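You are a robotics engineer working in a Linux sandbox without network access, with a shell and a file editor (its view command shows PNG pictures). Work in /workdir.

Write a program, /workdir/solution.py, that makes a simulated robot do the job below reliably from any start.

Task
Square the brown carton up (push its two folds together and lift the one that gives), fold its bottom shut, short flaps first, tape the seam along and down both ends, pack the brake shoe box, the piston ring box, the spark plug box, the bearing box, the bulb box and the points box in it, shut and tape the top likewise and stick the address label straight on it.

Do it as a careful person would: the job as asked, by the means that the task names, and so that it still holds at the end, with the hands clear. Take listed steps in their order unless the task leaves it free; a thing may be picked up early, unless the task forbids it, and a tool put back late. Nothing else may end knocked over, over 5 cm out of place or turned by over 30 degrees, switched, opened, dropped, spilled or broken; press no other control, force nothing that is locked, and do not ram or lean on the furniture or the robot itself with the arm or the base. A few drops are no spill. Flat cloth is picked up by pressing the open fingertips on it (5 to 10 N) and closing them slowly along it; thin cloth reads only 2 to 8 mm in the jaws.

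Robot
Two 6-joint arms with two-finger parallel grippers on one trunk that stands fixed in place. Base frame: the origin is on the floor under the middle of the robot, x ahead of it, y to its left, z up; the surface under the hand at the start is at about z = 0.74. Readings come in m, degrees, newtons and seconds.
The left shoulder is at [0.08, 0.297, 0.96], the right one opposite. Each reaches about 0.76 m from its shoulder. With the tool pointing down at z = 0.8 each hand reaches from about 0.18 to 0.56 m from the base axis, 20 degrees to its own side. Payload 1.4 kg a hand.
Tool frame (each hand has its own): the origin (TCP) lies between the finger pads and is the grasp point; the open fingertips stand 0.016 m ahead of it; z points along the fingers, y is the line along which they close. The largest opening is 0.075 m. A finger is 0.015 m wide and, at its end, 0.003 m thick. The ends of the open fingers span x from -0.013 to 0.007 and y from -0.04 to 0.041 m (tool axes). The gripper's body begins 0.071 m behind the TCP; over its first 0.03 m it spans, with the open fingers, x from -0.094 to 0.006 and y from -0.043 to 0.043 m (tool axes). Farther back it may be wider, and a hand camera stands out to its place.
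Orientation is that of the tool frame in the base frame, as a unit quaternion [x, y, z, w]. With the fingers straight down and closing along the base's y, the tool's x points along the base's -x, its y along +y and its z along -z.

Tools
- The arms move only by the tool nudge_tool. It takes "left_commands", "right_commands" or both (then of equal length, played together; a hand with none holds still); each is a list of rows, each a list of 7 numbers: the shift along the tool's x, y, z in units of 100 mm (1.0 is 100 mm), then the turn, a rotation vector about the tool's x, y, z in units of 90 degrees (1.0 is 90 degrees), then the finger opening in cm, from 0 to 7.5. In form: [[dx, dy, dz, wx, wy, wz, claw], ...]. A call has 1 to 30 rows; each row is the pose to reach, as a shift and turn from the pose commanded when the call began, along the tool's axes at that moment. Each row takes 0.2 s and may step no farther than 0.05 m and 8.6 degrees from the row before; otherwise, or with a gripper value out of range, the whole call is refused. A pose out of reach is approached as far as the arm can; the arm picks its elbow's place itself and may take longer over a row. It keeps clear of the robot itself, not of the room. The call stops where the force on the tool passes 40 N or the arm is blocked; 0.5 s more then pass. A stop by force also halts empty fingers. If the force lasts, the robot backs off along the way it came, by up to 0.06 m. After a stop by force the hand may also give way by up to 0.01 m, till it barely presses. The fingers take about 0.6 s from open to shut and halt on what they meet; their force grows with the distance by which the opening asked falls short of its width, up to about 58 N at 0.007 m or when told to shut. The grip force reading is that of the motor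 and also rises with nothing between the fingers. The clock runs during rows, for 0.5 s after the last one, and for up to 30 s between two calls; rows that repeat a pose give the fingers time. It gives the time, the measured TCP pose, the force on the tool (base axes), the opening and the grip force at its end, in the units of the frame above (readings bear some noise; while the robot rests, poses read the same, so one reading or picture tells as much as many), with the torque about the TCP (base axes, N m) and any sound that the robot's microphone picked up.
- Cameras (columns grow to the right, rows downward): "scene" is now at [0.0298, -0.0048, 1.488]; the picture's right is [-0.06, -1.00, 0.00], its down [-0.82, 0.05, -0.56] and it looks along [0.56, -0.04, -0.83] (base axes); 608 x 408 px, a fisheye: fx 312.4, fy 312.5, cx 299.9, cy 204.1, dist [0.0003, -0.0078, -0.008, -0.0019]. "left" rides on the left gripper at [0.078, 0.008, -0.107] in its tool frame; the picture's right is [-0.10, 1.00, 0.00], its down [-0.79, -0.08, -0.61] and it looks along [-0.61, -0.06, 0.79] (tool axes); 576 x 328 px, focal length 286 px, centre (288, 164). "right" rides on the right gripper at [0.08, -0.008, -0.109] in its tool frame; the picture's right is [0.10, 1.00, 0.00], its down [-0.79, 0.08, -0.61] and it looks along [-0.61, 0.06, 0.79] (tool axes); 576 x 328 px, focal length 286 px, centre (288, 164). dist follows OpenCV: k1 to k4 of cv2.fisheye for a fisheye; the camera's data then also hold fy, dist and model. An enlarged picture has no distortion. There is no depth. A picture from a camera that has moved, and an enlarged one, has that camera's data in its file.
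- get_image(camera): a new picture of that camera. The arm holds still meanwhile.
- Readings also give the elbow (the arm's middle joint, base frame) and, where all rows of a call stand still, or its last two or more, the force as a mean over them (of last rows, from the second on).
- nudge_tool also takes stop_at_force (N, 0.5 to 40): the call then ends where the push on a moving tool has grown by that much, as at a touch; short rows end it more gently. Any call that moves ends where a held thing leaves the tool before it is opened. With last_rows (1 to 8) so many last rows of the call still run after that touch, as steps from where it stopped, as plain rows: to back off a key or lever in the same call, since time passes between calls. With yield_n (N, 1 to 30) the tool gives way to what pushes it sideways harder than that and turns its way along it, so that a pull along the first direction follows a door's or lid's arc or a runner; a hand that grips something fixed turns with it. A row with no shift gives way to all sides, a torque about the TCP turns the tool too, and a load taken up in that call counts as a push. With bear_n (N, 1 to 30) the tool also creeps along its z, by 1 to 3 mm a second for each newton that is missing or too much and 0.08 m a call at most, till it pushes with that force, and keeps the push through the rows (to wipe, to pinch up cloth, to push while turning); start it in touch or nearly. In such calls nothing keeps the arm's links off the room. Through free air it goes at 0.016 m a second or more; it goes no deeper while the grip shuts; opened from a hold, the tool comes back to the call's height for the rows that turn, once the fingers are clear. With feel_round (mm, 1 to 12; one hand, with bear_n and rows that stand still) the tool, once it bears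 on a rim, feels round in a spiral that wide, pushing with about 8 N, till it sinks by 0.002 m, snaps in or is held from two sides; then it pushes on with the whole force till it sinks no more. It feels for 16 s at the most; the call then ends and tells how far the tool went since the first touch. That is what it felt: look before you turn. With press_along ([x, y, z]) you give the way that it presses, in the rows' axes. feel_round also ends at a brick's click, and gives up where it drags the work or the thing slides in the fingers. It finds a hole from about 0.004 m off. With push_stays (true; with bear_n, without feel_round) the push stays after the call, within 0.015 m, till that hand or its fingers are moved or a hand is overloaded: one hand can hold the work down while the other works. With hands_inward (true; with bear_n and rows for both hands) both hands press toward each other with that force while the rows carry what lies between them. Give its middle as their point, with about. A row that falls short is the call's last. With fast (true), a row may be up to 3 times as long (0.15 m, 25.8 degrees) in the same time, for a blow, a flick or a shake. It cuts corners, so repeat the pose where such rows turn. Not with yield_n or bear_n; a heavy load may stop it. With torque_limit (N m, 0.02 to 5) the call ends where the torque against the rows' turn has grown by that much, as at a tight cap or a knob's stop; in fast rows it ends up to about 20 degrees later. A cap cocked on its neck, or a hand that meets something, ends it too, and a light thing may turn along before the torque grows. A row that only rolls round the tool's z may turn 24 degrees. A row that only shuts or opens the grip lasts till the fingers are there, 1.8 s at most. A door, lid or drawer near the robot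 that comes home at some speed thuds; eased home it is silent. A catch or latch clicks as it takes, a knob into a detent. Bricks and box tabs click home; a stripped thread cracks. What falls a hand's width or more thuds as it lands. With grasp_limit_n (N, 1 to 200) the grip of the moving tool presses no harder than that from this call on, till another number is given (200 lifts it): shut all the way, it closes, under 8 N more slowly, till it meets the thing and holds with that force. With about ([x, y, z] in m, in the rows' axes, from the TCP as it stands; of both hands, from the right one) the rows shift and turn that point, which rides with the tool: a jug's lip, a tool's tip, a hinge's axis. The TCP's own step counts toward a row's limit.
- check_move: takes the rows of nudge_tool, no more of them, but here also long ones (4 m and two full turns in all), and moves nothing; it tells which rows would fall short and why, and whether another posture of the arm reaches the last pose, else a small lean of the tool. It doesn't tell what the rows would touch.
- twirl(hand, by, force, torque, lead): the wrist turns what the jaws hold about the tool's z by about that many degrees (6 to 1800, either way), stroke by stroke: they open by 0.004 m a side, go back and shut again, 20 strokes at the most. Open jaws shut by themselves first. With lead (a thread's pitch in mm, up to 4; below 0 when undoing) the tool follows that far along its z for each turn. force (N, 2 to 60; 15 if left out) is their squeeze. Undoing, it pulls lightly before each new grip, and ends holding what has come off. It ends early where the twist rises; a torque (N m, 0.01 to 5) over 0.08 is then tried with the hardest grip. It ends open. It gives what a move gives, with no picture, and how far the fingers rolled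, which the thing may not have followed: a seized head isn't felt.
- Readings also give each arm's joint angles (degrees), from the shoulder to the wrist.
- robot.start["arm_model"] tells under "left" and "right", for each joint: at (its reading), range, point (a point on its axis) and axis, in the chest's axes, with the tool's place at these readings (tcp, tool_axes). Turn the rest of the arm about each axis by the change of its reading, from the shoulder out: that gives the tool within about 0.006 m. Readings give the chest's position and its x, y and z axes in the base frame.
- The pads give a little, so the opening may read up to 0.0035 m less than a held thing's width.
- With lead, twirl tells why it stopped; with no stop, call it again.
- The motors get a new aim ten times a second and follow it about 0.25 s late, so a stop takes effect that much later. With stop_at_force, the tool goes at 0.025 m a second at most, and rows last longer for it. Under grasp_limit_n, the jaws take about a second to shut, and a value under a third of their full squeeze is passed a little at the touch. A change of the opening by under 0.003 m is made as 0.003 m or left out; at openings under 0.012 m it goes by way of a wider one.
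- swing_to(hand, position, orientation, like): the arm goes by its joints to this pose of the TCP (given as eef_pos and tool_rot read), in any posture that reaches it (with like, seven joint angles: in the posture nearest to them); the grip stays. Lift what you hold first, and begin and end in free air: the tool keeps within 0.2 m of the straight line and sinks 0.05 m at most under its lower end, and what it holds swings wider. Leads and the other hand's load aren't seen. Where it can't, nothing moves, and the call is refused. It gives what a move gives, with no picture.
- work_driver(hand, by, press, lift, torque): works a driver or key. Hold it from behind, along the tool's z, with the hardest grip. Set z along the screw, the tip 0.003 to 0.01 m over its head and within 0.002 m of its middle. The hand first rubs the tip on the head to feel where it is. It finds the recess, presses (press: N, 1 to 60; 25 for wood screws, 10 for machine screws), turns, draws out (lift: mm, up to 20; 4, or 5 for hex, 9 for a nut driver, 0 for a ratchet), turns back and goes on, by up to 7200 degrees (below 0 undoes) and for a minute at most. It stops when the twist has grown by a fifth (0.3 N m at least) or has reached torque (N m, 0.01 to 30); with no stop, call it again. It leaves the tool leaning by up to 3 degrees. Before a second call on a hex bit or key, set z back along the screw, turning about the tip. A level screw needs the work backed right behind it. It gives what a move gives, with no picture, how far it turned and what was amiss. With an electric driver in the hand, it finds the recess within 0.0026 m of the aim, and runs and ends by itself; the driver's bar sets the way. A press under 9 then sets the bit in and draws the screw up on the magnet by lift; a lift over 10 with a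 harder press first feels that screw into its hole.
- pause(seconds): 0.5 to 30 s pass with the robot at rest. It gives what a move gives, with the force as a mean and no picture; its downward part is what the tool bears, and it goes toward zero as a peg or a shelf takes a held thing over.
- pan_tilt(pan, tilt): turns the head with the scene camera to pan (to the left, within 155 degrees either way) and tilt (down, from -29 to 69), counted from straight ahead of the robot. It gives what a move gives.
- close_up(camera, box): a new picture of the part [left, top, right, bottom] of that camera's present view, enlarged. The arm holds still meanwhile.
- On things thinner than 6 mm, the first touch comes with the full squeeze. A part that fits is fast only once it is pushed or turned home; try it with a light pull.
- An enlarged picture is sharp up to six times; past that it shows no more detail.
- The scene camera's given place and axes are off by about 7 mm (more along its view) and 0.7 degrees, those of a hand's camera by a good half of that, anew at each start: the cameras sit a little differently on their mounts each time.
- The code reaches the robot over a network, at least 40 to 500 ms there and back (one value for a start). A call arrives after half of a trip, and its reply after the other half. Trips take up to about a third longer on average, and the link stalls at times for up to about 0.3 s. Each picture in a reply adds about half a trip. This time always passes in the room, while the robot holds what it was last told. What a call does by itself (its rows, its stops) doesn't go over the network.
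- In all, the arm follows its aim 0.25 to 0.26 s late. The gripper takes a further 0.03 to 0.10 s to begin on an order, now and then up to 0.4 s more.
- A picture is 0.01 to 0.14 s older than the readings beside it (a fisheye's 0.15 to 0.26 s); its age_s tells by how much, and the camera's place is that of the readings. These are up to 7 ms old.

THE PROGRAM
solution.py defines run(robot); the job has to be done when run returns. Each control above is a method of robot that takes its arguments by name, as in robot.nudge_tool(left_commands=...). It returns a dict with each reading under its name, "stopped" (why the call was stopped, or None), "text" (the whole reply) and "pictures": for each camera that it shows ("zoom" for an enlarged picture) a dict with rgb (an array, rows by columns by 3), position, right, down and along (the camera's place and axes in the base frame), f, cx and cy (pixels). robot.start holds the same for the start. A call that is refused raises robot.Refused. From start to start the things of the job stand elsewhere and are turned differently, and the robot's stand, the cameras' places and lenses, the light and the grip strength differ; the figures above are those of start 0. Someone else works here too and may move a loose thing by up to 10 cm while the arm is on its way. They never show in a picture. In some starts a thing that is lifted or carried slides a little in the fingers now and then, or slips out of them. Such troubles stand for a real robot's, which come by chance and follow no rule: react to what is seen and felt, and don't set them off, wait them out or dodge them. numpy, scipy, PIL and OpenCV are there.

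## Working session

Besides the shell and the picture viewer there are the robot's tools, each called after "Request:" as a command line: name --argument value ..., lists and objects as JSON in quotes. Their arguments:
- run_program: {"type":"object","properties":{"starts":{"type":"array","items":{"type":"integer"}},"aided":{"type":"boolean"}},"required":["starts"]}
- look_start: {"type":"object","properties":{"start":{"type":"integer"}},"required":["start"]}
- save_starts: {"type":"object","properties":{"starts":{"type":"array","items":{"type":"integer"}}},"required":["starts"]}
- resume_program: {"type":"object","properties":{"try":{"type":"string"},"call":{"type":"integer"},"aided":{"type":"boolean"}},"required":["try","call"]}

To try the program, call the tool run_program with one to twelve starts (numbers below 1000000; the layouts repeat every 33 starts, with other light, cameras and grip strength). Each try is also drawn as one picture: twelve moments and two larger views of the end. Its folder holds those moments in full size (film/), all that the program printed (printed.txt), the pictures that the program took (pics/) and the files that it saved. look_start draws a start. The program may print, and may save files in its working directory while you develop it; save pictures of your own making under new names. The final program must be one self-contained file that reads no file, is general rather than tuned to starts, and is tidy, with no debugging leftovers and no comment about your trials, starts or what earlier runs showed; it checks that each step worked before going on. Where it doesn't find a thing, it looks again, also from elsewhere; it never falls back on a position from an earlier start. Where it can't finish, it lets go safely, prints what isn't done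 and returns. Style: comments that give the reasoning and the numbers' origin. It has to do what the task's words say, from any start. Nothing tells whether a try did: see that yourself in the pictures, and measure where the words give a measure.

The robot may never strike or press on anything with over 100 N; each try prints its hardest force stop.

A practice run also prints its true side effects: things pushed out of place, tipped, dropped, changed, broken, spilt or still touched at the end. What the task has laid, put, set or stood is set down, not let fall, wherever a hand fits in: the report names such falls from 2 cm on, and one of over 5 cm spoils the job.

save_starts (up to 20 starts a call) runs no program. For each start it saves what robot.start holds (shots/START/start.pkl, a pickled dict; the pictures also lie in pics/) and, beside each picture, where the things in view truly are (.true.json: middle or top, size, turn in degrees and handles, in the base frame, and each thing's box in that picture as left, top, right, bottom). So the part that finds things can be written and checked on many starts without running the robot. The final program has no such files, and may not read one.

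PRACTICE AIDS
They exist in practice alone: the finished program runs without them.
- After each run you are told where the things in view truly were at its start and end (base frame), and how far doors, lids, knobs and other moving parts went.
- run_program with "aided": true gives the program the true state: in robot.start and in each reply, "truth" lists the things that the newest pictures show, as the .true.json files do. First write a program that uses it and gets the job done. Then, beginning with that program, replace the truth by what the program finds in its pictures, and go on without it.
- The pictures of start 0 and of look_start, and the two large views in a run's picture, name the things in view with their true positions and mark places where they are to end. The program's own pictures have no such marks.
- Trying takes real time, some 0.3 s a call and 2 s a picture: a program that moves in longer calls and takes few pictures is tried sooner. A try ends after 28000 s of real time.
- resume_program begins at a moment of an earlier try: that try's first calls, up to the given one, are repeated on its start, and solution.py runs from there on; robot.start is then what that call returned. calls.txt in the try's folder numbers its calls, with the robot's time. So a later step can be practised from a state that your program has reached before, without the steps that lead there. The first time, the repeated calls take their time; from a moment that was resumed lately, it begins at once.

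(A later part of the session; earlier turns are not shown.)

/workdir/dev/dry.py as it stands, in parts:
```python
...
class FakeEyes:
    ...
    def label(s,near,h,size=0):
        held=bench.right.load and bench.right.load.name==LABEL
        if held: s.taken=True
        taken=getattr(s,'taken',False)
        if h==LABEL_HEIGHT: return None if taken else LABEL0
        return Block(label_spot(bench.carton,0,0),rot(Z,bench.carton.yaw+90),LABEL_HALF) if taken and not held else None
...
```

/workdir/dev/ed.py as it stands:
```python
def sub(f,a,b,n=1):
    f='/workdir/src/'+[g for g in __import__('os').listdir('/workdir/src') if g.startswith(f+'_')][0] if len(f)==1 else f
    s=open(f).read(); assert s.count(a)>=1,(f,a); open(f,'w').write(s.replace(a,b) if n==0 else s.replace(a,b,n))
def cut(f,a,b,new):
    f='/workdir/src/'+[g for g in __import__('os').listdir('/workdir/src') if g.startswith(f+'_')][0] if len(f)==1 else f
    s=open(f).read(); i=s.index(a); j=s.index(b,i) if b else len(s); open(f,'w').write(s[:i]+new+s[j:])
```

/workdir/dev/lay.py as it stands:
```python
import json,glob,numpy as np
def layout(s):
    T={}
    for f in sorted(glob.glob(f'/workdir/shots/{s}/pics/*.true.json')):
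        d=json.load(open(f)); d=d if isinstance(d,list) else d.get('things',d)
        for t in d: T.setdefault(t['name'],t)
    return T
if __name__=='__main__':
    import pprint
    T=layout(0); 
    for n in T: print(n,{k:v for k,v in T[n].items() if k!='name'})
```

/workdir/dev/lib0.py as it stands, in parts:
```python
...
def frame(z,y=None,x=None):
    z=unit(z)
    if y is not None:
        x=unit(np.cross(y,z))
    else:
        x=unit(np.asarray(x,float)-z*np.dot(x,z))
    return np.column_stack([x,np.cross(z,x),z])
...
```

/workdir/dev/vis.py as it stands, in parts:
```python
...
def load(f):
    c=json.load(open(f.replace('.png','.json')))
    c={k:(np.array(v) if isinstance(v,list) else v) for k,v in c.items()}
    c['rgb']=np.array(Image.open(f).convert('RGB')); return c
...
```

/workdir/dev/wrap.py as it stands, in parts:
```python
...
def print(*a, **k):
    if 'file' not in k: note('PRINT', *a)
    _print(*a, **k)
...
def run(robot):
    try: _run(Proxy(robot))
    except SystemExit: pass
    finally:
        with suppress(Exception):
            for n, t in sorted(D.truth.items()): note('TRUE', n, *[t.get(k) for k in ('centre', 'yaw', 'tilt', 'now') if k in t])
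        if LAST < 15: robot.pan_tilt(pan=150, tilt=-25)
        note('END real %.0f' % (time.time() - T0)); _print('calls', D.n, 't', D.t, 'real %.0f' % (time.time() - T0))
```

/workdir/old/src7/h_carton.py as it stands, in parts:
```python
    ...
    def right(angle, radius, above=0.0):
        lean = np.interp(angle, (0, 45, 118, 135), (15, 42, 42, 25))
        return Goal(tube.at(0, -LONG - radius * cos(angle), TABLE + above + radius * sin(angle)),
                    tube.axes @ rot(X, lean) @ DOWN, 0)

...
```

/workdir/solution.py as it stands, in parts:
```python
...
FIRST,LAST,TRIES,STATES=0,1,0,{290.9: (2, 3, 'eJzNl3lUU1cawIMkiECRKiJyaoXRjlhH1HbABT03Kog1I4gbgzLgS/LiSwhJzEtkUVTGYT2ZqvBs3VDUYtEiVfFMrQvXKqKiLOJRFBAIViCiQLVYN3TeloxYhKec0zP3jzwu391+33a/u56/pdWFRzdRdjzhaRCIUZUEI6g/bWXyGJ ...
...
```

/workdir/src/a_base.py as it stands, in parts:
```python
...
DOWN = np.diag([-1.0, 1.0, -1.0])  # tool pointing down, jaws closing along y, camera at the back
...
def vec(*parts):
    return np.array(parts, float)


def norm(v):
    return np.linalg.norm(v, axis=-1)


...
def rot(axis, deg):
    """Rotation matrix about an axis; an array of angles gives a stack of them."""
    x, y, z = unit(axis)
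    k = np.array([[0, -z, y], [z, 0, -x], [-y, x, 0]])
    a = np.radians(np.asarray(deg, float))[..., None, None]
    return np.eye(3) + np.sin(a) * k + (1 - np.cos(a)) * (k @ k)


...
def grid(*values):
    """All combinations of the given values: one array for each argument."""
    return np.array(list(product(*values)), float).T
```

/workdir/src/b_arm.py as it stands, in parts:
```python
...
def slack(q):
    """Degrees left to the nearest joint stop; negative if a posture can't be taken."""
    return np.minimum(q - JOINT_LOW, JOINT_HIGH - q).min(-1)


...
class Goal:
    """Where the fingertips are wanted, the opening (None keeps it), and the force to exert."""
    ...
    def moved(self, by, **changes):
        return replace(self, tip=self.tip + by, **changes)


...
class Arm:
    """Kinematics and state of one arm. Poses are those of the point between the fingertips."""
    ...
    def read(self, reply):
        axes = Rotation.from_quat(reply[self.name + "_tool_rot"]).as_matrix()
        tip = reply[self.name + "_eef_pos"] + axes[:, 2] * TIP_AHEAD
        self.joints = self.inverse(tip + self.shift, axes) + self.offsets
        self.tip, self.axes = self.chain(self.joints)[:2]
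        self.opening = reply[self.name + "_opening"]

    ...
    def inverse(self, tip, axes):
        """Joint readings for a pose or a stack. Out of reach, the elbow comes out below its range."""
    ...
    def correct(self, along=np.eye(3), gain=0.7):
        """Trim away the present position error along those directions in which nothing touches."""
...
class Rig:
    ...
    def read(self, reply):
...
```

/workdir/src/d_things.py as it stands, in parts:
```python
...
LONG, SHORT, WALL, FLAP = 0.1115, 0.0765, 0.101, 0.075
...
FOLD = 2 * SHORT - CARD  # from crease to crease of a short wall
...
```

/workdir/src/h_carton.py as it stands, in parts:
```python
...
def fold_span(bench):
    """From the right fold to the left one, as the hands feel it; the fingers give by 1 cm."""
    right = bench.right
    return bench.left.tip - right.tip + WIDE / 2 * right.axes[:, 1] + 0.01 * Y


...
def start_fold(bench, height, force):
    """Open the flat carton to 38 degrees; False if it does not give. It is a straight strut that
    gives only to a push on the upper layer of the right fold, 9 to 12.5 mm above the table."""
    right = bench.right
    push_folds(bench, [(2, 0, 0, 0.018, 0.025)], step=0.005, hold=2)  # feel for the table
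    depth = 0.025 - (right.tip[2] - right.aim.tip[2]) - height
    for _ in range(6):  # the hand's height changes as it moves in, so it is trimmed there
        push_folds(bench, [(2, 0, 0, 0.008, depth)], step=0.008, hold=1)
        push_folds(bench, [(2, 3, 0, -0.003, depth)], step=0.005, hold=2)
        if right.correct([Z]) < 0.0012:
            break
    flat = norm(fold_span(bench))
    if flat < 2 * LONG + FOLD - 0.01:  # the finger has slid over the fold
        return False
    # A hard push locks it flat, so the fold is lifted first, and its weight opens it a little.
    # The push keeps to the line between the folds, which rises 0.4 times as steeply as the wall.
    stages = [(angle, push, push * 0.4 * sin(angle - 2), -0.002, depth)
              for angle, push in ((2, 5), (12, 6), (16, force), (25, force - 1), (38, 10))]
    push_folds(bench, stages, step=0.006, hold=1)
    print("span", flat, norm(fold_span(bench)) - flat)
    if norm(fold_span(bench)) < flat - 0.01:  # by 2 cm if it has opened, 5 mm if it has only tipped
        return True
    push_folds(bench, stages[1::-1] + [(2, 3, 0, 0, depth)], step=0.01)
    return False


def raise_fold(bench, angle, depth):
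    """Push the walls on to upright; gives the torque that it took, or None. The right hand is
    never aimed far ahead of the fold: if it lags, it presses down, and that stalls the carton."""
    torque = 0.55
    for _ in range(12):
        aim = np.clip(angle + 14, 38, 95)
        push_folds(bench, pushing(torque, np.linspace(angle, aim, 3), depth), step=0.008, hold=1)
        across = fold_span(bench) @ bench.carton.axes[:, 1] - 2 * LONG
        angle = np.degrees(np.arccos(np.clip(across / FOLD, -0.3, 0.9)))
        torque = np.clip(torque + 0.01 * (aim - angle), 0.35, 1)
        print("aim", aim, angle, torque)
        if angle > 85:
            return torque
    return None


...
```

Request:
resume_program --try "112_start37" --call 89 --aided true

```text
start 37: the program ran to its end; ended at 269 s after 65 calls; force stops 0; side effects: none; picture: runs/116_start37/film.png
truly, at the start (base frame, m): brake shoe box middle [0.725, 0.493, 0.758], turned 98.0 degrees; brown carton inside top [0.483, 0.155, 0.818], turned -90.0 degrees; piston ring box middle [0.717, 0.002, 0.749], turned 22.0 degrees; spark plug box middle [0.578, 0.334, 0.753], turned 83.0 degrees; bearing box middle [0.688, 0.346, 0.751], turned -96.0 degrees; bulb box middle [0.42, 0.503, 0.759], turned -20.0 degrees; points box middle [0.414, 0.425, 0.752], turned 125.0 degrees; address label middle [0.643, -0.325, 0.815], turned -90.0 degrees; brown carton left bottom flap middle [0.443, 0.19, 0.748], turned to 0.0 degrees (shut 90.0, open 0.0); brown carton back bottom flap middle [0.439, 0.005, 0.751], turned to 0.0 degrees (shut 90.0, open 0.0); brown carton front bottom flap middle [0.439, 0.155, 0.742], turned to 0.0 degrees (shut 90.0, open 0.0); brown carton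 right bottom flap middle [0.443, -0.03, 0.744], turned to -0.0 degrees (shut 90.0, open 0.0); brown carton left wall middle [0.528, 0.19, 0.748], turned to 2.0 degrees (shut 90.0, open 0.0); brown carton back wall middle [0.528, 0.005, 0.751], turned to 178.0 degrees (shut 90.0, open 0.0); brown carton left top flap middle [0.613, 0.19, 0.748], turned to 0.0 degrees (shut 90.0, open 0.0); brown carton front top flap middle [0.617, 0.155, 0.742], turned to 0.0 degrees (shut 90.0, open 0.0)
truly, at the end (base frame, m): brown carton middle [0.474, 0.018, 0.742], turned -92.0 degrees; brown carton inside top [0.429, 0.02, 0.818], turned -92.0 degrees; piston ring box middle [0.717, 0.002, 0.749], turned 22.0 degrees; spark plug box middle [0.523, 0.479, 0.753], turned 13.0 degrees; bearing box middle [0.688, 0.346, 0.751], turned -96.0 degrees; bulb box middle [0.42, 0.503, 0.759], turned -20.0 degrees; points box middle [0.414, 0.425, 0.752], turned 125.0 degrees; address label middle [0.643, -0.325, 0.815], turned -90.0 degrees; brown carton right wall middle [0.47, -0.092, 0.819], turned to 90.8 degrees (shut 90.0, open 0.0); brown carton right top flap middle [0.555, -0.095, 0.819], turned to 0.0 degrees (shut 90.0, open 0.0); brown carton right bottom flap middle [0.385, -0.09, 0.819], turned to 0.0 degrees (shut 90.0, open 0.0); red tape gun middle [0.562, -0.198, 0.769], turned 5.0 degrees; brown carton back wall middle [0.474, 0.02, 0.895], turned to 89.2 degrees (shut 90.0, open 0.0); brown carton back top flap middle [0.563, 0.018, 0.895], turned to 0.0 degrees (shut 90.0, open 0.0); label feeder middle [0.669, -0.325, 0.777], turned -90.0 degrees; brown carton back bottom flap middle [0.385, 0.023, 0.895], turned to 0.0 degrees (shut 90.0, open 0.0)
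truly, parts that move: brown carton left bottom flap turns from 90 (shut) to 0 (open) degrees: 0 at the start, 0 to 0 on the way, 0 at the end; brown carton back bottom flap turns from 90 (shut) to 0 (open) degrees: 0 at the start, 0 to 0 on the way, 0 at the end; brown carton front bottom flap turns from 90 (shut) to 0 (open) degrees: 0 at the start, 0 to 0 on the way, 0 at the end; brown carton right bottom flap turns from 90 (shut) to 0 (open) degrees: -0 at the start, -0 to -0 on the way, 0 at the end; brown carton left wall turns from 90 (shut) to 0 (open) degrees: 2 at the start, 2 to 135 on the way, 90.8 at the end; brown carton back wall turns from 90 (shut) to 0 (open) degrees: 178 at the start, 45 to 178 on the way, 89.2 at the end; brown carton left top flap turns from 90 (shut) to 0 (open) degrees: 0 at the start, 0 to 0.1 on the way, 0.1 at the end; brown carton front top flap turns from 90 (shut) to 0 (open) degrees: 0 at the start, 0 to 0 on the way, 0 at the end
span 0.3783660782595439 -0.0228623295243241
aim 52 42.574417017230346 0.6442558298276966
aim 56.574417017230346 48.115050991771916 0.7288494900822808
aim 62.115050991771916 55.80975078243701 0.7919024921756299
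aim 69.809750782437 67.44333994055933 0.8155666005944067
aim 81.44333994055933 86.27830936562653 0.7672169063437346
calls 153 t 266.0 real 183
```

```bash
cd /workdir; C=140 dev/m 116_start37 0 400 | grep -A100 "> start_fold" | grep -v PRINT | head -40
```

```text
108 > start_fold
109 l [.485 .323 .741] e[1 -5 4] r [.472 -.034 .753] e[2 2 15] 
110 l [.486 .32 .741] e[1 2 4] r [.468 -.035 .756] e[-3 -2 -7] 
111 l [.485 .303 .742] e[1 -4 5] F3 r [.471 -.007 .769] e[0 16 5] r3 F3 
112 l [.485 .308 .741] e[1 -10 4] r [.471 -.016 .764] e[0 17 0] 
113 l [.485 .303 .742] e[1 -4 5] F3 r [.472 -.007 .766] e[1 16 2] r3 F3 
114 l [.485 .31 .741] e[1 -8 4] r [.473 -.015 .764] e[3 19 1] r3 
115 l [.485 .304 .741] e[1 -3 4] F3 r [.471 -.005 .765] e[0 17 2] r3 F3 
116 l [.485 .31 .741] e[0 -8 4] r [.472 -.014 .764] e[2 19 1] r3 
117 l [.484 .304 .742] e[0 -3 5] F3 r [.47 -.008 .765] e[-1 14 1] r3 F3 
118 l [.484 .31 .741] e[0 -8 4] r [.472 -.013 .765] e[2 21 2] r3 
119 l [.484 .302 .741] e[0 -5 4] F3 r [.471 -.006 .765] e[0 16 2] r3 F3 
120 l [.484 .309 .741] e[0 -9 4] r [.473 -.01 .764] e[3 23 1] r4 
121 l [.484 .303 .741] e[0 -4 4] F3 r [.471 -.006 .765] e[0 17 2] r3 F3 
122 l [.48 .301 .779] e[-4 -2 -13] r [.471 -.007 .816] e[-1 -1 1] 
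124 carton Tube [.479 .177 -2. 3.5] T[.481 .183 .742] y-2 t0 
124 > drag_flat
126 l [.481 .218 0.8] e[1 1 1] r [.473 -.015 .802] e[0 -2 3] 
127 l [.481 .217 0.8] e[1 0 1] r [.473 -.014 .799] e[1 -1 0] 
128 carton Tube [.478 .178 -2. 4.5] T[.481 .183 .742] y-2 t0 
129 l [.479 .224 .752] e[3 -14 3] F4 r [.477 -.007 .759] e[1 -16 10] r3 F4 
130 l [.466 .244 .796] e[-10 6 -13] r [.472 .018 .793] e[-4 10 -16] 
132 carton Tube [.473 .19 1.5 4.] T[.476 .195 .742] y1 t0 
132 > lift_fold
134 l [.471 .314 .789] e[0 0 2] r [.481 -.046 .813] e[1 -1 2] 
135 l [.47 .313 .788] e[0 0 1] r [.481 -.046 .813] e[1 0 2] 
136 l [.47 .313 .788] e[0 0 1] r [.48 -.047 .81] e[0 -1 -1] 
137 carton Tube [.473 .19 1.5 4.] T[.476 .195 .742] y1 t0 
138 l [.471 .313 .741] e[1 0 4] r [.482 -.044 .764] e[2 1 3] 
138 > start_fold
139 l [.471 .315 .741] e[1 -5 4] r [.481 -.044 .752] e[1 2 14] 
140 l [.471 .312 .741] e[1 3 4] r [.477 -.044 .757] e[-3 -1 -7] 
141 l [.472 .306 .741] e[2 8 4] F3 r [.476 -.026 .764] e[-3 5 0] F3 
142 l [.473 .299 .742] e[2 0 5] F10 r [.477 .004 .854] e[-1 6 4] F10 
143 l [.472 0.3 .741] e[2 -1 4] F8 r [.478 .014 .865] e[1 -10 -8] F9 
144 l [.472 0.3 .741] e[2 -1 4] F8 r [.478 .023 .875] e[1 -10 -6] F9 
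145 l [.472 0.3 .741] e[2 -1 2] F8 r [.477 .039 .889] e[1 -7 1] F9 
146 l [.472 0.3 .742] e[2 -1 -4] F8 r [.475 .065 .906] e[0 1 9] F9 
147 l [.468 .297 .749] e[-2 -5 -7] F6 r [.472 .107 .921] e[-1 16 15] r5 F9 
148 l [.468 .205 .747] e[-5 -7 -9] F3 r [.464 .093 .892] e[-9 21 -7] r3 F7 
```

```bash
cd /workdir/dev; cat > e_.py <<'E'
exec(open('/workdir/dev/ed.py').read())
sub('h','''        if right.correct([Z]) < 0.0012:
            break
    flat = norm(fold_span(bench))
    if flat < 2 * LONG + FOLD - 0.01:  # the finger has slid over the fold
        return False
''','''        flat = norm(fold_span(bench))
        if flat < 2 * LONG + FOLD - 0.008:  # the finger has slid over the fold
            return False
        if right.correct([Z]) < 0.0012:
            break
''')
sub('h','''    print("span", flat, norm(fold_span(bench)) - flat)\n''','')
sub('h','''        print("aim", aim, angle, torque)\n''','')
sub('h','    torque = 0.55\n','    torque = 0.65  # N m; more if the carton hangs back, less if it runs ahead\n')
s=open('wrap.py').read().replace("        if LAST < 15: robot.pan_tilt(pan=150, tilt=-25)\n",""); open('wrap.py','w').write(s)
E
python e_.py; cat ../src/j_label.py; cat ../src/a_base.py | sed -n 1,133p | grep -n "^def \|^class \|^[A-Z]" | cut -c1-150
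```

```text
# ------------------------------------------------------------------------------------------ label

LABEL_INSET = 0.04  # from the label's middle to the fingertips, on its free end
LABEL_BEARING = 28  # over the carton, the right hand can hold its fingers nearly level this way


def label_spot(carton, along, above):
    """A point over the half of the top that is to bear the label, the one nearer the right arm."""
    return carton.at(-0.028, along, above)


def label_grasp(bench):
    """Find the label. The jaws go above and below the end that overhangs the feeder, the fingers
    dipping by 30 degrees and swung aside for reach: gives that grasp and its swing."""
    eyes = bench.eyes
    label = bench.label = eyes.seek("the label", eyes.label, bench.label.centre, LABEL_HEIGHT)
    bench.feeder = feeder_of(label)
    inwards = label.axes[:, 0]
    tip = label.centre - LABEL_INSET * inwards
    swings = np.arange(-45, 11, 5.0)
    axes = label.axes @ rot(Y, 30) @ rot(Z, swings) @ frame(X, Z)
    ease = np.min([bench.ease(bench.right, tip + by, axes, bench.things(bench.feeder), 0.03)
                   for by in (0, -0.05 * inwards, 0.12 * Z - 0.1 * inwards)], 0)
    best = np.argmax(np.minimum(ease, 2) - 0.02 * abs(swings))
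    return Goal(tip, axes[best], 0.022), swings[best]


def take_label(bench):
    """Turn the carton to suit the grasp, pinch the label and draw it off its feeder."""
    rig, arm, eyes = bench.rig, bench.right, bench.eyes
    slide(bench, replace(bench.carton, centre=np.maximum(bench.spot, 0.43 * X),
                         yaw=90 + LABEL_BEARING - label_grasp(bench)[1]))
    grasp, label = label_grasp(bench)[0], bench.label
    inwards = label.axes[:, 0]
    bench.go({arm: grasp.moved(0.06 * Z - 0.05 * inwards, jaws=0.03)})
    rig.move({arm: grasp.moved(-0.045 * inwards, jaws=0.03)}, step=0.015)
    rig.settle(arm)
    for back in (0, 0.005, 0.01):
        for _ in range(2):
            rig.move({arm: grasp.moved(-back * inwards)}, step=0.008, hold=1)
            arm.correct()
        rig.grip([arm], 20)
        if arm.opening < 0.003:  # or else the jaws have the feeder's lip as well
            break
        rig.release([arm], grasp.jaws)
    else:
        rig.move({arm: grasp.moved(-0.05 * inwards)}, step=0.008)
        raise Trouble("the label can't be taken without its feeder")
    arm.load = Load(LABEL, Block(0.03 * Z, grasp.axes.T @ label.axes, vec(0.055, 0.04, 0.03)))
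    rig.move({arm: arm.aim.moved(0.12 * Z - 0.1 * inwards)}, step=0.008)
    bench.rest(arm)
    if (seen := eyes.label(label.centre, LABEL_HEIGHT)) and not shifted(label, seen, 0.04, 20):
        arm.load = None
        raise Trouble("the label has stayed on its feeder")


def on_label(carton, along, above, force=0):
    return Goal(label_spot(carton, along, above), tilted(-45, 45, -60), 0, -force * Z)


def lay_label(bench):
    """Lay the label on the top, its long side along the seam; the left hand pins it there."""
    rig, left, right, carton = bench.rig, bench.left, bench.right, bench.see_carton()
    axes = rot(Z, carton.yaw - 90) @ right.load.thing.axes.T

    def lay(along, above):
        return Goal(label_spot(carton, along, above), axes)

    bench.approach({right: lay(0.025, 0.095)})
    # The free end droops and touches first; the hand comes down along the arc of the paper.
    rig.move({right: [lay(0.025, 0.07), lay(0.035, 0.05), lay(0.045, 0.025), lay(0.05, 0.01)]},
             step=0.008, hold=1)
    right.load = None
    try:
        bench.go({left: on_label(carton, -0.035, 0.05)})
        rig.move({left: [on_label(carton, -0.035, 0.003, force) for force in (0, 5)]},
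                 step=0.01, hold=2)
    finally:
        bench.let_go(right, 0.01)
    rig.move({right: lay(0.085, 0.014)}, step=0.005)
    rig.move({right: lay(0.15, 0.05)}, step=0.012)
    bench.rest(right)
    rig.move({left: [on_label(carton, -0.035, above) for above in (0.003, 0.06)]}, step=0.01)
    bench.rest()


def stick_label(bench):
    """Take the label, lay it and press it on, going on from wherever an earlier go has left off."""
    rig, left, eyes = bench.rig, bench.left, bench.eyes
    if not bench.right.load and not eyes.label(bench.see_carton().centre, bench.carton.top + CARD):
        take_label(bench)
    if bench.right.load:
        lay_label(bench)
    carton = bench.see_carton()
    label = eyes.seek("the label", eyes.label, carton.centre, carton.top + CARD)
    middle = (label.centre - carton.centre) @ carton.axes[:, 1]
    bench.approach({left: on_label(carton, middle, 0.05)})
    for along in middle + vec(0, 0.04, -0.04):  # spot by spot; wiping would drag the label along
        stages = ((0.02, 0), (0.003, 0), (0.003, 6))
        rig.move({left: [on_label(carton, along, *stage) for stage in stages]}, step=0.01, hold=2)
        rig.move({left: [on_label(carton, along, *stage) for stage in stages[1::-1]]}, step=0.01)
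    rig.move({left: left.aim.moved(0.04 * Z)})
    bench.rest()
    label = eyes.seek("the label", eyes.label, carton.centre, carton.top + CARD)
    if abs(wrap(yaw_of(label) - carton.yaw, 90)) > 8:
        print("The label is not straight.")


3:The head camera finds every thing by fitting a model of it to an enlarged picture. Every step is
6:Units: metres, degrees, newtons. Positions are in the base frame unless a comment says otherwise.
22:X, Y, Z = np.eye(3)
23:FLAT = np.array([1.0, 1.0, 0.0])  # multiplying by this drops the height
24:DOWN = np.diag([-1.0, 1.0, -1.0])  # tool pointing down, jaws closing along y, camera at the back
25:TABLE = 0.74
28:class Trouble(Exception):
32:def vec(*parts):
36:def norm(v):
40:def unit(v):
44:def lerp(a, b, t):
48:def cos(deg):
52:def sin(deg):
56:def heading(deg):
60:def bearing(v):
64:def wrap(deg, period=360):
68:def rot(axis, deg):
76:def turn_between(a, b):
81:def turned(rotvec):
85:def frame(z, y):
92:def tilted(towards, tilt, roll):
98:class Block:
124:def placed(spheres, origin, axes):
129:def grid(*values):
```

```bash
cd /workdir/dev; cat > s_.py <<'E'
exec(open('base.py').read())
a=Arm('right'); a.aim=Goal(X,DOWN,0.03)
seen=set()
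rows=[]
for n in range(33):
    t={x['name']:x for f in glob.glob(f'/workdir/shots/{n}/pics/*.true.json') for x in (lambda d:d if isinstance(d,list) else d.get('things',[]))(json.load(open(f)))}
    if 'address label' in t: l=t['address label']; rows.append((n,l.get('centre'),l.get('yaw')))
print(len(rows))
for n,c,yaw in sorted(rows,key=lambda r:r[1][0])[:7]+sorted(rows,key=lambda r:r[1][0])[-2:]:
    A=rot(Z,yaw+90); inw=A[:,0]; tip=vec(*c)-0.04*inw; sw=np.arange(-45,11,5.)
    out=[]
    for dip,pre in ((30,.05),(30,.03),(38,.03),(45,.03)):
        axes=A@rot(Y,dip)@rot(Z,sw)@frame(X,Z)
        s=np.min([slack(a.inverse(tip+by,axes)) for by in (0,-pre*inw,.12*Z-.1*inw)],0)
        out.append(' '.join('%3d'%v for v in s[[0,3,6,9]]))
    print(n,c[:2],yaw,' | '.join(out))
E
timeout 100 python s_.py
```

```text
30
14 [0.456, -0.399] -85.0 -16  -9   2  13 |  -7  -2   5  15 |   3   3   9  19 |   8   8  14  24
26 [0.471, -0.535] -98.0   2  10  17  28 |   6  10  19  30 |  13  17  25  36 |  19  23  30  41
18 [0.493, -0.475] -90.0   0   9  16  27 |   5   9  18  30 |  12  17  24  34 |  18  22  28  39
24 [0.501, -0.401] -82.0  -2   5  12  23 |   3   7  15  26 |  10  14  20  30 |  16  18  24  35
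19 [0.512, -0.449] -94.0   8   9  13  21 |   8   9  13  22 |  16  16  21  29 |  22  23  27  35
30 [0.53, -0.482] -90.0   9  15  23  34 |  12  15  23  34 |  18  22  30  41 |  24  29  37  47
23 [0.531, -0.531] -88.0  11  22  34  37 |  14  23  34  37 |  23  30  40  43 |  28  36  46  49
10 [0.692, -0.375] -90.0  23  27  30  33 |  23  27  30  33 |  22  27  31  35 |  22  28  32  36
2 [0.767, -0.427] -77.0  37  38  41  29 |  37  38  41  29 |  40  41  38  14 |  42  40  27 -21
```

```bash
cd /workdir/dev; cat > e_.py <<'E'
exec(open('/workdir/dev/ed.py').read())
sub('j','''    dipping by 30 degrees and swung aside for reach: gives that grasp and its swing."""''','''    dipping as little as may be and swung aside for reach: gives that grasp and its swing."""''')
sub('j','''    swings = np.arange(-45, 11, 5.0)
    axes = label.axes @ rot(Y, 30) @ rot(Z, swings) @ frame(X, Z)
''','''    swings, dips = grid(range(-45, 11, 5), (30, 34, 38))
    axes = label.axes @ rot(Y, dips) @ rot(Z, swings) @ frame(X, Z)
''')
sub('j','(0, -0.05 * inwards, 0.12','(0, -0.035 * inwards, 0.12')
sub('j','- 0.02 * abs(swings))','- 0.02 * abs(swings) - 0.05 * dips)')
sub('j','grasp.moved(0.06 * Z - 0.05 * inwards, jaws=0.03)','grasp.moved(0.06 * Z - 0.035 * inwards, jaws=0.03)')
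sub('j','grasp.moved(-0.045 * inwards, jaws=0.03)','grasp.moved(-0.035 * inwards, jaws=0.03)')
sub('j','grasp.moved(-0.05 * inwards)}','grasp.moved(-0.035 * inwards)}')
E
python e_.py; cat dry.py | cut -c1-200 | head -70
```

```text
exec(open('base.py').read())
from lay import layout
import traceback
STIFFNESS=STIFFNESS*1e6
def quat(R): return Rotation.from_matrix(R).as_quat()
class Robot:
    class Refused(Exception): pass
    def __init__(s):
        s.P={'left':(vec(.2994,.2535,.9553),DOWN,.075),'right':(vec(.272,-.022,.956),DOWN,.075)}; s.t=0; s.calls=0; s.pics=0; s.start=s.reply(); s.hook=None
    def reply(s):
        r=dict(stopped=None,text='heard: rip, snap' if getattr(s,'snap',0) else 'heard: rip',t=s.t)
        for h,(p,R,o) in s.P.items(): r[h+'_eef_pos']=p; r[h+'_tool_rot']=quat(R); r[h+'_opening']=o
        return r
    def pause(s,seconds): s.t+=seconds; return s.reply()
    def nudge_tool(s,left_commands=None,right_commands=None,**k):
        C={h:np.array(c) for h,c in(('left',left_commands),('right',right_commands)) if c}; P0=dict(s.P); s.calls+=1
        for i in range(len(next(iter(C.values())))):
            for h,c in C.items():
                p,R,_=P0[h]; n=(p+R@c[i,:3]*.1,R@turned(c[i,3:6]*90),c[i,6]/100)
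                assert norm(n[0]-s.P[h][0])<.05 and norm(turn_between(n[1],s.P[h][1]))<8.6,(h,i,norm(n[0]-s.P[h][0]))
                s.P[h]=n[:2]+(max(n[2],W.get(h,0)),)
            s.t+=.2; s.hook(C)
        s.t+=.7; return s.reply()
W={}; LASTN=[0]
class FakeEyes:
    def __init__(s,rig): s.head={'position':vec(.03,0,1.488)}; s.edge,s.wall=EDGE,WALLY; s.card=lying((EDGE+.6,WALLY+.55),0,vec(.1,.2,.17))
    def seek(s,what,f,*a): robot.pics+=1; return f(*a)
    def balance(s): return True
    def room(s): return True
    def carton(s,g,o=()): return g[0] if bench.carton else TUBE
    def gun(s,near): return bench.items.get(GUN,GUN0)
    def held_gun(s,a,h): return h
    def short_flaps_down(s,c): return np.ones(2,bool)
    def label(s,near,h,size=0):
        held=bench.right.load and bench.right.load.name==LABEL
        if held: s.taken=True
        taken=getattr(s,'taken',False)
        if h==LABEL_HEIGHT: return None if taken else LABEL0
        return Block(label_spot(bench.carton,0,0),rot(Z,bench.carton.yaw+90),LABEL_HALF) if taken and not held else None
    def boxes(s,names,c): return {n:BX[n] for n in names}
    def box(s,n,g,c): robot.pics+=1; return g
    def clutter(s,k): return [lying((EDGE+.22,WALLY+1.08+.1),0,vec(.18,.1,.025))]
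    exposure=Eyes.exposure
    def fingertip(s,arm):
        NOTE.append('%.0f'%(s.exposure(arm,arm.joints)*1e3))
        robot.pics+=1
        class V:
            def remount(s,m): pass
            def project(s,t): return vec(0,0)
            def scale(s,t): return 1
        return V(),vec(0,0)
Eyes=FakeEyes
_lift,_lg,_sv,_cal,_pd,_tb,_tu=Bench.lift,Bench.let_go,Arm.solve,calibrate,Bench.put_down,take_box,turn_box
def lift(b,arm,load,f): LASTN[0]=load.name; W[arm.name]=load.width-.002; _lift(b,arm,load,f)
def let_go(b,arm,o): W.pop(arm.name,0); _lg(b,arm,o)
def put_down(b,arm,t): NOTE.append('>%.2f,%.2f'%tuple(t.centre[:2])); _pd(b,arm,t)
Bench.lift,Bench.let_go,Bench.put_down=lift,let_go,put_down
def calibrate(b):
    if not os.environ.get('C'): return
    _cal(b)
    for a in b.arms: a.calibrate(np.zeros(6),np.zeros(3))
def take_box(b,arm,name,g): NOTE.append('%s:%s(%d,%d%s)'%(arm.name[0],name[:3],g.tilt,g.inset*1e3,',l%d,s%d'%(g.lean,g.skew) if g.lean or g.skew else '')); _tb(b,arm,name,g)
def turn_box(b,name):
    r=_tu(b,name); NOTE.append(('TURN ' if r else 'STUCK ')+name[:3]); return r
_tt=touch_table
_ho=hold_out
def hold_out(b,a,n):
    r=_ho(b,a,n); NOTE.append('H%.2f,%.2f,%.0f'%(*a.tip[:2],np.degrees(np.arccos(min(1,-a.axes[2,2])))) if r else 'H-'); return r
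def touch_table(b,a,x):
    r=_tt(b,a,x)
```

```bash
cd /workdir/dev; (Q=1 timeout 280 python dry.py 14 26 2>&1 | tail -12 | cut -c1-250) & (Q=1 timeout 280 python dry.py 8 24 2>&1 | tail -12 | cut -c1-250); wait
```

```text
   taping the top  {'arms': 0.008} >0.29,-0.30
   sticking on the label  {'rgun': -0.006, 'rfeeder': -0.036}
   putting the tape gun back  {} >0.44,-0.25
== start 24 0.193 -0.483
   making room  {} l:pis(-2,22) >0.35,0.38 l:bra(-2,40) >0.44,0.45 l:spa(2,40) >0.55,0.40
   folding the long bottom flaps  {'arms': 0.005}
   taping the bottom  {'arms': 0.008} >0.29,-0.30 >0.29,-0.30
   packing the boxes  {'lean': (11, 'left', [0.36, 0.1, 0.96], 'miss 0')} l:poi(20,18) l:bra(10,26) l:spa(20,22) l:bul(38,35) >0.44,0.38 l:bul(10,20) l:bea(0,20) l:pis(0,20)
   folding the long top flaps  {'rgun': 0.003, 'arms': 0.005}
   taping the top  {'arms': 0.008} >0.29,-0.30
   sticking on the label  {'rgun': -0.006, 'rfeeder': -0.036, 'rwall': 0.001}
   putting the tape gun back  {} >0.44,-0.25
   taping the top  {'arms': 0.008} >0.34,-0.29
   sticking on the label  {'rgun': -0.002, 'rfeeder': -0.035}
   putting the tape gun back  {} >0.49,-0.25
== start 26 0.193 -0.633
   making room  {} l:poi(-2,22) >0.41,0.38 l:spa(-2,40) >0.41,0.30 l:bea(-2,22) >0.49,0.38 l:bra(-2,40) >0.31,0.38 l:pis(-10,28) >0.55,0.30
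   folding the long bottom flaps  {'arms': 0.005}
   taping the bottom  {'arms': 0.008} >0.29,-0.39 >0.29,-0.39
   packing the boxes  {'lean': (11, 'left', [0.36, 0.1, 0.96], 'miss 0')} l:bul(10,20) l:bra(5,26) l:spa(20,22) l:poi(20,18) l:bea(0,20) l:pis(0,20)
   folding the long top flaps  {'arms': 0.005}
   taping the top  {'arms': 0.008} >0.29,-0.39
   sticking on the label  {'rfeeder': -0.036}
   putting the tape gun back  {} >0.44,-0.40
```

```bash
cd /workdir; cat src/i_tape.py
```

```text
# ------------------------------------------------------------------------------------------- tape

GUN_TILTS, TAPING_TILT = np.arange(0, 41, 5), 15  # of the fingers on the handle


def gun_grasps(gun, reverse, tilts):
    """Fingertip points and tool axes on the handle, from above.

    The gun lies pointing away from the robot, and can only be taken with the hand's body towards
    the roller. To tape, the wrist needs the reverse grasp; so the gun is parked crosswise, where
    both are in reach, and taken anew. With the body over the roll, the hand has to keep back.
    """
    axes = rot(Y, -np.asarray(tilts, float)) @ DOWN @ rot(Z, 180 * reverse)
    along = [-0.046 if reverse else np.interp(tilt, (0, 25), (-0.066, -0.048)) for tilt in tilts]
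    return gun.origin + grid(along, [-0.016], [-0.021]).T @ gun.axes.T, gun.axes @ axes


def gun_ease(bench, gun, reverse, things):
    tilts = [TAPING_TILT] if reverse else GUN_TILTS
    return bench.ease_from_above(bench.right, *gun_grasps(gun, reverse, tilts), things, 0.06)


def parking_room(bench, gun, things):
    """How far a lying gun keeps from the things, the turning carton and the table's edge."""
    spheres = gun.points()
    return min(min(thing.gap(spheres).min() for thing in things),
               (norm(spheres[:, :2] - bench.spot[:2]) - spheres[:, 3]).min() - 0.14,
               gun.centre[0] - bench.eyes.edge - 0.04)


def parking_place(bench):
    """A place for the gun, out of the carton's way, where both grasps are in reach."""
    things = bench.things(bench.items[GUN], bench.carton)
    here, options = gun_ease(bench, bench.items[GUN], False, things), []
    for x, y, yaw in grid(np.arange(bench.eyes.edge + 0.02, bench.eyes.edge + 0.22, 0.015),
                          np.arange(-0.4, -0.12, 0.015), range(-110, -39, 5)).T:
        gun = Gun(vec(x, y, Gun.HEIGHT), rot(Z, yaw))
        if (room := parking_room(bench, gun, things)) > 0:
            ease = min(np.minimum(here, gun_ease(bench, gun, False, things)).max(),
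                       gun_ease(bench, gun, True, things)[0])
            options.append((min(ease, 1.3) + min(room / 0.03, 1.3) + min(ease, room / 0.02, 1), gun))
    if not options:
        raise Trouble("there is no room to park the tape gun")
    return max(options, key=lambda option: option[0])[1]


def take_gun(bench, reverse, tilt):
    arm, gun = bench.right, bench.items[GUN]
    (tip,), (axes,) = gun_grasps(gun, reverse, [tilt])
    bench.descend(arm, GUN, Goal(tip, axes, 0.06))
    gripped = (gun.at(Gun.GRIP) - arm.tip) @ axes * (1, 0, 1)  # the jaws centre the handle
    held = Gun(gripped - axes.T @ gun.axes @ Gun.GRIP, axes.T @ gun.axes)
    bench.lift(arm, Load(GUN, held, gun, Gun.HANDLE, Gun.WEIGHT, held.at(Gun.ROLLER)), FULL_GRIP)


def move_gun(bench, place):
    """Carry the gun to a place, with the hand's body over the roll."""
    gun = bench.items[GUN]
    ease = np.minimum(*(gun_ease(bench, at, False, bench.things(gun)) for at in (gun, place)))
    take_gun(bench, False, GUN_TILTS[np.argmax(np.minimum(ease, 1) - 0.005 * abs(GUN_TILTS - 20))])
    bench.gun_home = bench.gun_home or gun
    bench.put_down(bench.right, place)
    bench.rest()
    if shifted(place, bench.see(GUN), 0.025, 12, 360):
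        raise Trouble("the tape gun is not where it was put")


class Seam:
    """Taping one seam, from its far end (on the right) to its near one. Places are those of the
    roller's axle: along the seam from its middle, and above the hinges.

    The tape takes only under more than 3 N, and parts where it is not pressed on for 4 cm. Along
    the seam the arm gives by 17 mm a newton, so a roller that was pressed round a corner would
    shoot ahead. It is therefore pressed on up to each corner, lifted round it and pressed on again.
    """

    ON_WALL, ON_TOP = 5.5, 8  # N; downwards, more of the push is lost to friction in the joints
    RADIUS = Gun.ROLLER_RADIUS

    def __init__(self, bench):
        self.rig, self.arm, self.carton = bench.rig, bench.right, bench.carton
        self.along = self.above = None  # as last read
        self.start = self.top = None  # as read with the roller on the far wall, and on the top
        self.laid = None  # where the tape was last heard to take on the top
        self.force, self.whole = self.ON_TOP, True

    def goal(self, along, above, lean=0):
        """The gun stands on its roller, with the handle leaning forwards."""
        axes = self.carton.axes @ rot(X, -lean) @ np.column_stack([-Z, -Y, -X])
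        return self.arm.holding(Gun(self.carton.at(0, along, above) - axes @ Gun.ROLLER, axes))

    def roll(self, along, above, lean=0, forward=0, down=0, step=0.006, hold=0):
        arm, (across, ahead, _) = self.arm, self.carton.axes.T
        free = [across] + [ahead] * (not forward) + [Z] * (not down)
        arm.trim = sum(direction * (direction @ arm.trim) for direction in free)
        goal = replace(self.goal(along, above, lean), push=forward * ahead - down * Z)
        self.rig.move({arm: goal}, step=step, turn=3, hold=hold)
        _, self.along, self.above = (arm.contact() - self.carton.at(0, 0, 0)) @ self.carton.axes
        if not down or self.above > above - 0.01:  # or else it has dropped over the edge
            arm.correct(free, gain=0.5)

    def hover(self, along, above, lean=0):
        for _ in range(4):
            self.roll(along, above, lean, step=0.012, hold=1)
            if max(abs(self.along - along), abs(self.above - above)) < 0.004:
                break

    def listen(self, may_snap=False):
        """Tape that sticks is heard to rip off the roll, and to snap if it parts."""
        heard, self.rig.heard = self.rig.heard, []
        self.whole &= "rip" in heard and (may_snap or "snap" not in heard)

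    def feel(self):
        """The roller's place is in doubt by up to 2 cm. So it runs up the far wall, too lightly
        for the tape to take, until the wall gives out."""
        self.roll(-LONG - 0.045, -0.03, step=0.015, hold=1)
        self.start = -LONG - self.RADIUS
        for _ in range(2):
            self.roll(self.start, -0.028, forward=1.6, step=0.0025, hold=2)
            self.start = self.along
        for above in np.arange(-0.018, 0.045, 0.004):
            self.roll(self.start, above, forward=1.6)
            if (over := min(self.along - self.start, self.RADIUS)) > 0.004:
                corner = self.above - np.sqrt(over * (2 * self.RADIUS - over))
                self.top = corner + 0.003 + self.RADIUS  # the long flaps lie on the wall's edge
                return
        raise Trouble("the roller does not find the carton's edge")

    def up_far_wall(self):
        """Each end is 0.045 long: just short of the end that comes up from the other seam."""
        level = self.top - self.RADIUS
        self.roll(self.start - 0.01, self.above)
        self.hover(self.start - 0.008, level - 0.042)
        self.rig.heard = []
        self.roll(self.start, level - 0.042, forward=self.ON_WALL, hold=2)
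        for depth in (0.034, 0.026, 0.019, 0.013, 0.011):
            if self.above < level - 0.015:
                self.roll(self.start, level - depth, forward=self.ON_WALL)
        self.listen(may_snap=True)

    def along_top(self, along, lean):
        """The tape is heard every 2 cm. If it falls silent, go back and press harder."""
        for _ in range(3):
            count = self.rig.heard.count("rip")
            self.roll(along, self.top, lean, down=self.force)
            if self.above > self.top - 0.004:
                self.top = self.above
            if self.rig.heard.count("rip") > count:
                self.laid = self.along
            if self.along < self.laid + 0.027:
                return
            self.force = min(self.force + 2.5, 14)
            self.roll(self.laid, self.top, lean, down=self.force)

    def to_middle(self):
        self.roll(self.start - 0.003, self.above)
        self.hover(self.start - 0.003, self.top + 0.01)
        self.hover(self.start + 0.022, self.top + 0.008)
        self.roll(self.start + 0.023, self.top, down=self.force, hold=1)
        self.laid, self.top = self.along, self.above
        for along in np.linspace(self.start + 0.04, 0, 5):
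            self.along_top(along, np.interp(along, (-0.1, 0), (0, 5)))
        self.listen()

    def over_near_edge(self):
        """The handle leans ever farther forwards, so that the roller can reach down the near wall;
        at 54 degrees the side plate would lift it off the top. For the edge it feels its way."""
        last = self.start + 2 * LONG - 0.015
        for along in np.linspace(0.015, last, 5):
            self.along_top(along, 5 + 38 * along / last)
        for along in np.arange(last + 0.005, last + 0.07, 0.005):
            if self.above > self.top - 0.01:
                self.roll(along, self.top, 43, down=self.force - 2.5)
        self.listen()

    def down_near_wall(self):
        level = self.top - self.RADIUS
        self.hover(self.along + 0.003, level - 0.014, 46)
        self.roll(self.along, level - 0.014, 48, forward=-self.ON_WALL, hold=1)
        end = self.along
        self.roll(end, level - 0.03, 54, forward=-self.ON_WALL, step=0.004)
        self.listen()
        for depth in (0.039, 0.044, 0.046):
            if self.above > level - 0.042:
                self.roll(end, level - depth, 54, forward=-self.ON_WALL, step=0.004)
        for away in np.arange(0.004, 0.13, 0.02):  # drawn away by 0.1, the tape is cut
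            self.roll(end + away, level - 0.048 + 0.3 * away, 54 - 300 * away)
        self.whole &= "snap" in self.rig.heard


def lay_tape(bench):
    """Run the tape up the far end wall, along the seam and down the near one, and cut it."""
    rig, left, right = bench.rig, bench.left, bench.right
    carton = bench.see_carton()
    seam = Seam(bench)

    def straddle(along, above, jaws, force=0):
        return Goal(carton.at(0, along, 0.003 + above), carton.axes @ tilted(-90, 42, 0), jaws,
                    -force * Z)

    def steady(out, above, force=0):
        return Goal(carton.at(0.052 + out, 0.03, 0.003 + above), tilted(-85, 49, -118), 0, -force * Z)

    bench.go({right: seam.goal(-LONG - 0.05, 0.035)})
    bench.check_hold(right)
    gripped = right.load
    held = bench.eyes.seek("the tape gun", bench.eyes.held_gun, right, gripped.thing)
    right.load = replace(gripped, thing=held, contact=held.at(Gun.ROLLER))
    # The open left hand straddles the seam and presses both long flaps shut.
    bench.approach({left: straddle(0.06, 0.08, WIDE)})
    rig.move({left: [straddle(0.06, 0.05, WIDE), straddle(0.06, 0, WIDE, 10)]}, step=0.008, hold=2)
    rig.move({left: straddle(0.06, 0, 0.035, 14)}, hold=5)
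    bench.carton = replace(carton, flaps=np.full(4, 90.0))
    seam.feel()
    seam.up_far_wall()
    seam.to_middle()
    # The tape now holds the flaps; the left hand moves aside and holds the carton instead.
    rig.move({left: [straddle(0.06, 0, 0.035), straddle(0.11, 0.04, 0.035)]}, step=0.012)
    rig.move({left: straddle(0.11, 0.04, 0).moved(0.08 * carton.axes[:, 0])})
    bench.go({left: steady(0.02, 0.04)})
    rig.move({left: [steady(0, 0), steady(0, 0, 17)]}, step=0.008)
    seam.over_near_edge()
    seam.down_near_wall()
    rig.move({left: [steady(0, 0.005), steady(0.06, 0.05)]}, step=0.012)
    seam.roll(LONG + 0.1, 0.06, 10, step=0.02)
    right.load = gripped
    bench.rest(left)
    if not seam.whole:
        raise Trouble("the tape has not been laid in one piece")


def tape(bench):
    # At this yaw the right arm reaches the seam's far end, and the gun passes the left shoulder.
    yaw = np.interp(bench.spot[0], (0.41, 0.45), (63, 59))
    slide(bench, replace(bench.carton, centre=bench.spot, yaw=yaw))
    gun = bench.see(GUN)
    if not bench.gun_home or gun_ease(bench, gun, True, bench.things(gun))[0] < 0.3:
        move_gun(bench, parking_place(bench))
    take_gun(bench, True, TAPING_TILT)
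    lay_tape(bench)
    bench.put_down(bench.right, bench.right.load.source)
    bench.rest()
    if bench.see_carton().flaps[::2].min() < 70:
        raise Trouble("the tape does not hold the flaps")
    bench.carton = replace(bench.carton, flaps=np.full(4, 90.0), taped=True)


def return_gun(bench):
    if shifted(bench.gun_home, bench.see(GUN), 0.025, 12, 360):
        move_gun(bench, bench.gun_home)
```

```bash
cd /workdir/dev; sed -n 70,125p dry.py | cut -c1-220
```

```text
    r=_tt(b,a,x)
    if not r: NOTE.append('notouch')
    return r
def solve(s,tip,axes):
    q=_sv(s,tip,axes); t,a=s.chain(q)[:2]; l=norm(turn_between(a,axes))
    if l>M.get('lean',(2,))[0]: M['lean']=(round(l),s.name,tip.round(2).tolist(),'miss %.0f'%(norm(t-tip)*1e3))
    return q
Arm.solve=solve
_roll=Seam.roll
def roll(s,along,above,lean=0,forward=0,down=0,**k):
    _roll(s,along,above,lean,forward,down,**k)
    if forward==1.6 and above>0.009: s.along+=0.006
    if down and along>0.12: s.above-=0.015
    if along>0.22: s.rig.heard.append('snap')
Seam.roll=roll
def hook(C):
    S={}
    for a in bench.arms:
        p,R,o=robot.P[a.name]; S[a]=a.spheres(a.inverse(p+R[:,2]*.016,R),round(o,3))
    G={'arms':apart(S[bench.left],S[bench.right]).min()}
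    for a in bench.arms:
        if a.name in C:
            for n,t in [('wall',bench.fixtures[0])]+list(zip(('card','clutter'),bench.fixtures[1:]))+[('feeder',bench.feeder)]*bool(bench.feeder)+[(n[:3] if n!=GUN else 'gun',b) for n,t in bench.items.items() for b in t.
                G[a.name[0]+n]=min(G.get(a.name[0]+n,9),t.gap(S[a]).min())
    for n,g in G.items():
        if g<M.get(n,.004 if n!='arms' else .01): M[n]=round(g,3)
STANDS=json.load(open('stands.json'))
quiet=os.environ.get('Q'); last=int(os.environ.get('N',99))
for st in map(int,sys.argv[1:]):
    T=layout(st); EDGE,WALLY=STANDS[str(st)]; t=T.get('brown carton')
    if t: TUBE=Tube(vec(*t['centre'][:2],0),t['yaw']+90,0)
    else: TUBE=Tube(vec(EDGE+.18,WALLY+.56,0),0,0)
    t=T.get('red tape gun',dict(centre=[EDGE+.212,WALLY+.225],yaw=5)); GUN0=Gun(vec(*t['centre'][:2],Gun.HEIGHT),rot(Z,t['yaw']))
    t=T.get('address label',dict(centre=[EDGE+.29,WALLY+.1,.815],yaw=-90)); LABEL0=Block(vec(*t['centre']),rot(Z,t['yaw']+90),LABEL_HALF)
    BX={n:lying(T[n]['centre'],T[n]['yaw'],BOXES[n][1]/2) for n in BOXES}
    robot=Robot(); robot.hook=hook; bench=Bench(robot); W.clear(); print('== start',st,EDGE,WALLY)
    for k,(what,step) in enumerate(STEPS[:last]):
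        if os.environ.get('B') and k>1:
            if k!=9: continue
            bench.carton=packing_place(bench)
        M={}; NOTE=[]; t0=time.time()
        try: step(bench)
        except Trouble as e: print('  ',what,'TROUBLE',e,NOTE); break
        if step in(make_room,pack): M={k:v for k,v in M.items() if k=='lean' or v<-.001}
        if step is not make_room: M={k:v for k,v in M.items() if not (step in(tape,return_gun) and k=='rgun' and v>-.006)}
        if not quiet or M or NOTE: print('  ',what,'t=%d calls=%d pics=%d cpu %.0f'%(robot.t,robot.calls,robot.pics,time.time()-t0) if not quiet else '',{k:(v if k=='lean' else float(v)) for k,v in M.items()},*NOTE)
```

```bash
cd /workdir; grep "=====\|PRINT\| ! " runs/112_start52/log.txt | grep -v "heard: rip" | cut -c1-170 | uniq -f2 | head -30
```

```text
  0    0.0 ===== 0 looking over the table real 0
 65  104.0 ===== 1 making room real 92
137  272.4 PRINT the bulb box is not in the hand; trying again
144  284.7 ===== 2 squaring the carton real 216
177  372.2 ===== 3 standing it on its top real 281
198  420.2 ===== 4 folding the short bottom flaps real 318
220  461.6 ===== 5 folding the long bottom flaps real 348
262  573.3 ===== 6 taping the bottom real 426
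271  599.5    ! stopped in row 6 (right hand): the held thing left the tool; the commanded pose is now the measured one stopped in row 6 (right hand): the held thing left
271  599.5 PRINT stopped in row 6 (right hand): the held thing left the tool; the commanded pose is now the measured one; trying again
277  610.1 ===== 6 taping the bottom real 455
355  774.4    !  right hand out of reach, approached as far as the arm can: row 4 (row 4: the arm would meet the robot's body; short by 0.008 m and 2.0 degrees)
355  774.4 PRINT a pose was out of reach; trying again
360  782.6    !  right hand out of reach, approached as far as the arm can: row 1 (row 1: the arm would meet the robot's body; short by 0.007 m and 0.0 degrees)
361  783.7    !  right hand out of reach, approached as far as the arm can: row 1 (row 1: the arm would meet the robot's body; short by 0.033 m and 4.0 degrees)
362  784.9    !  right hand out of reach, approached as far as the arm can: row 1 (row 1: the arm would meet the robot's body; short by 0.032 m and 4.0 degrees)
363  786.0    !  right hand out of reach, approached as far as the arm can: row 1 (row 1: the arm would meet the robot's body; short by 0.033 m and 4.0 degrees)
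364  787.1    !  right hand out of reach, approached as far as the arm can: row 1 (row 1: the arm would meet the robot's body; short by 0.032 m and 4.0 degrees)
367  800.6    !  heard: snap
380  825.7 ===== 6 taping the bottom real 669
480 1041.7    !  heard: snap
495 1078.1 PRINT the tape does not hold the flaps; trying again
499 1084.6 ===== 6 taping the bottom real 940
576 1228.9    !  heard: snap
591 1266.7 ===== 7 laying the carton down real 1163
625 1353.0 ===== 8 standing it upright real 1231
638 1382.4 ===== 9 packing the boxes real 1255
721 1558.3 PRINT the bulb box can't be got at; trying again
746 1600.0 ===== 9 packing the boxes real 1440
749 1600.0 PRINT the bulb box can't be got at; trying again
```

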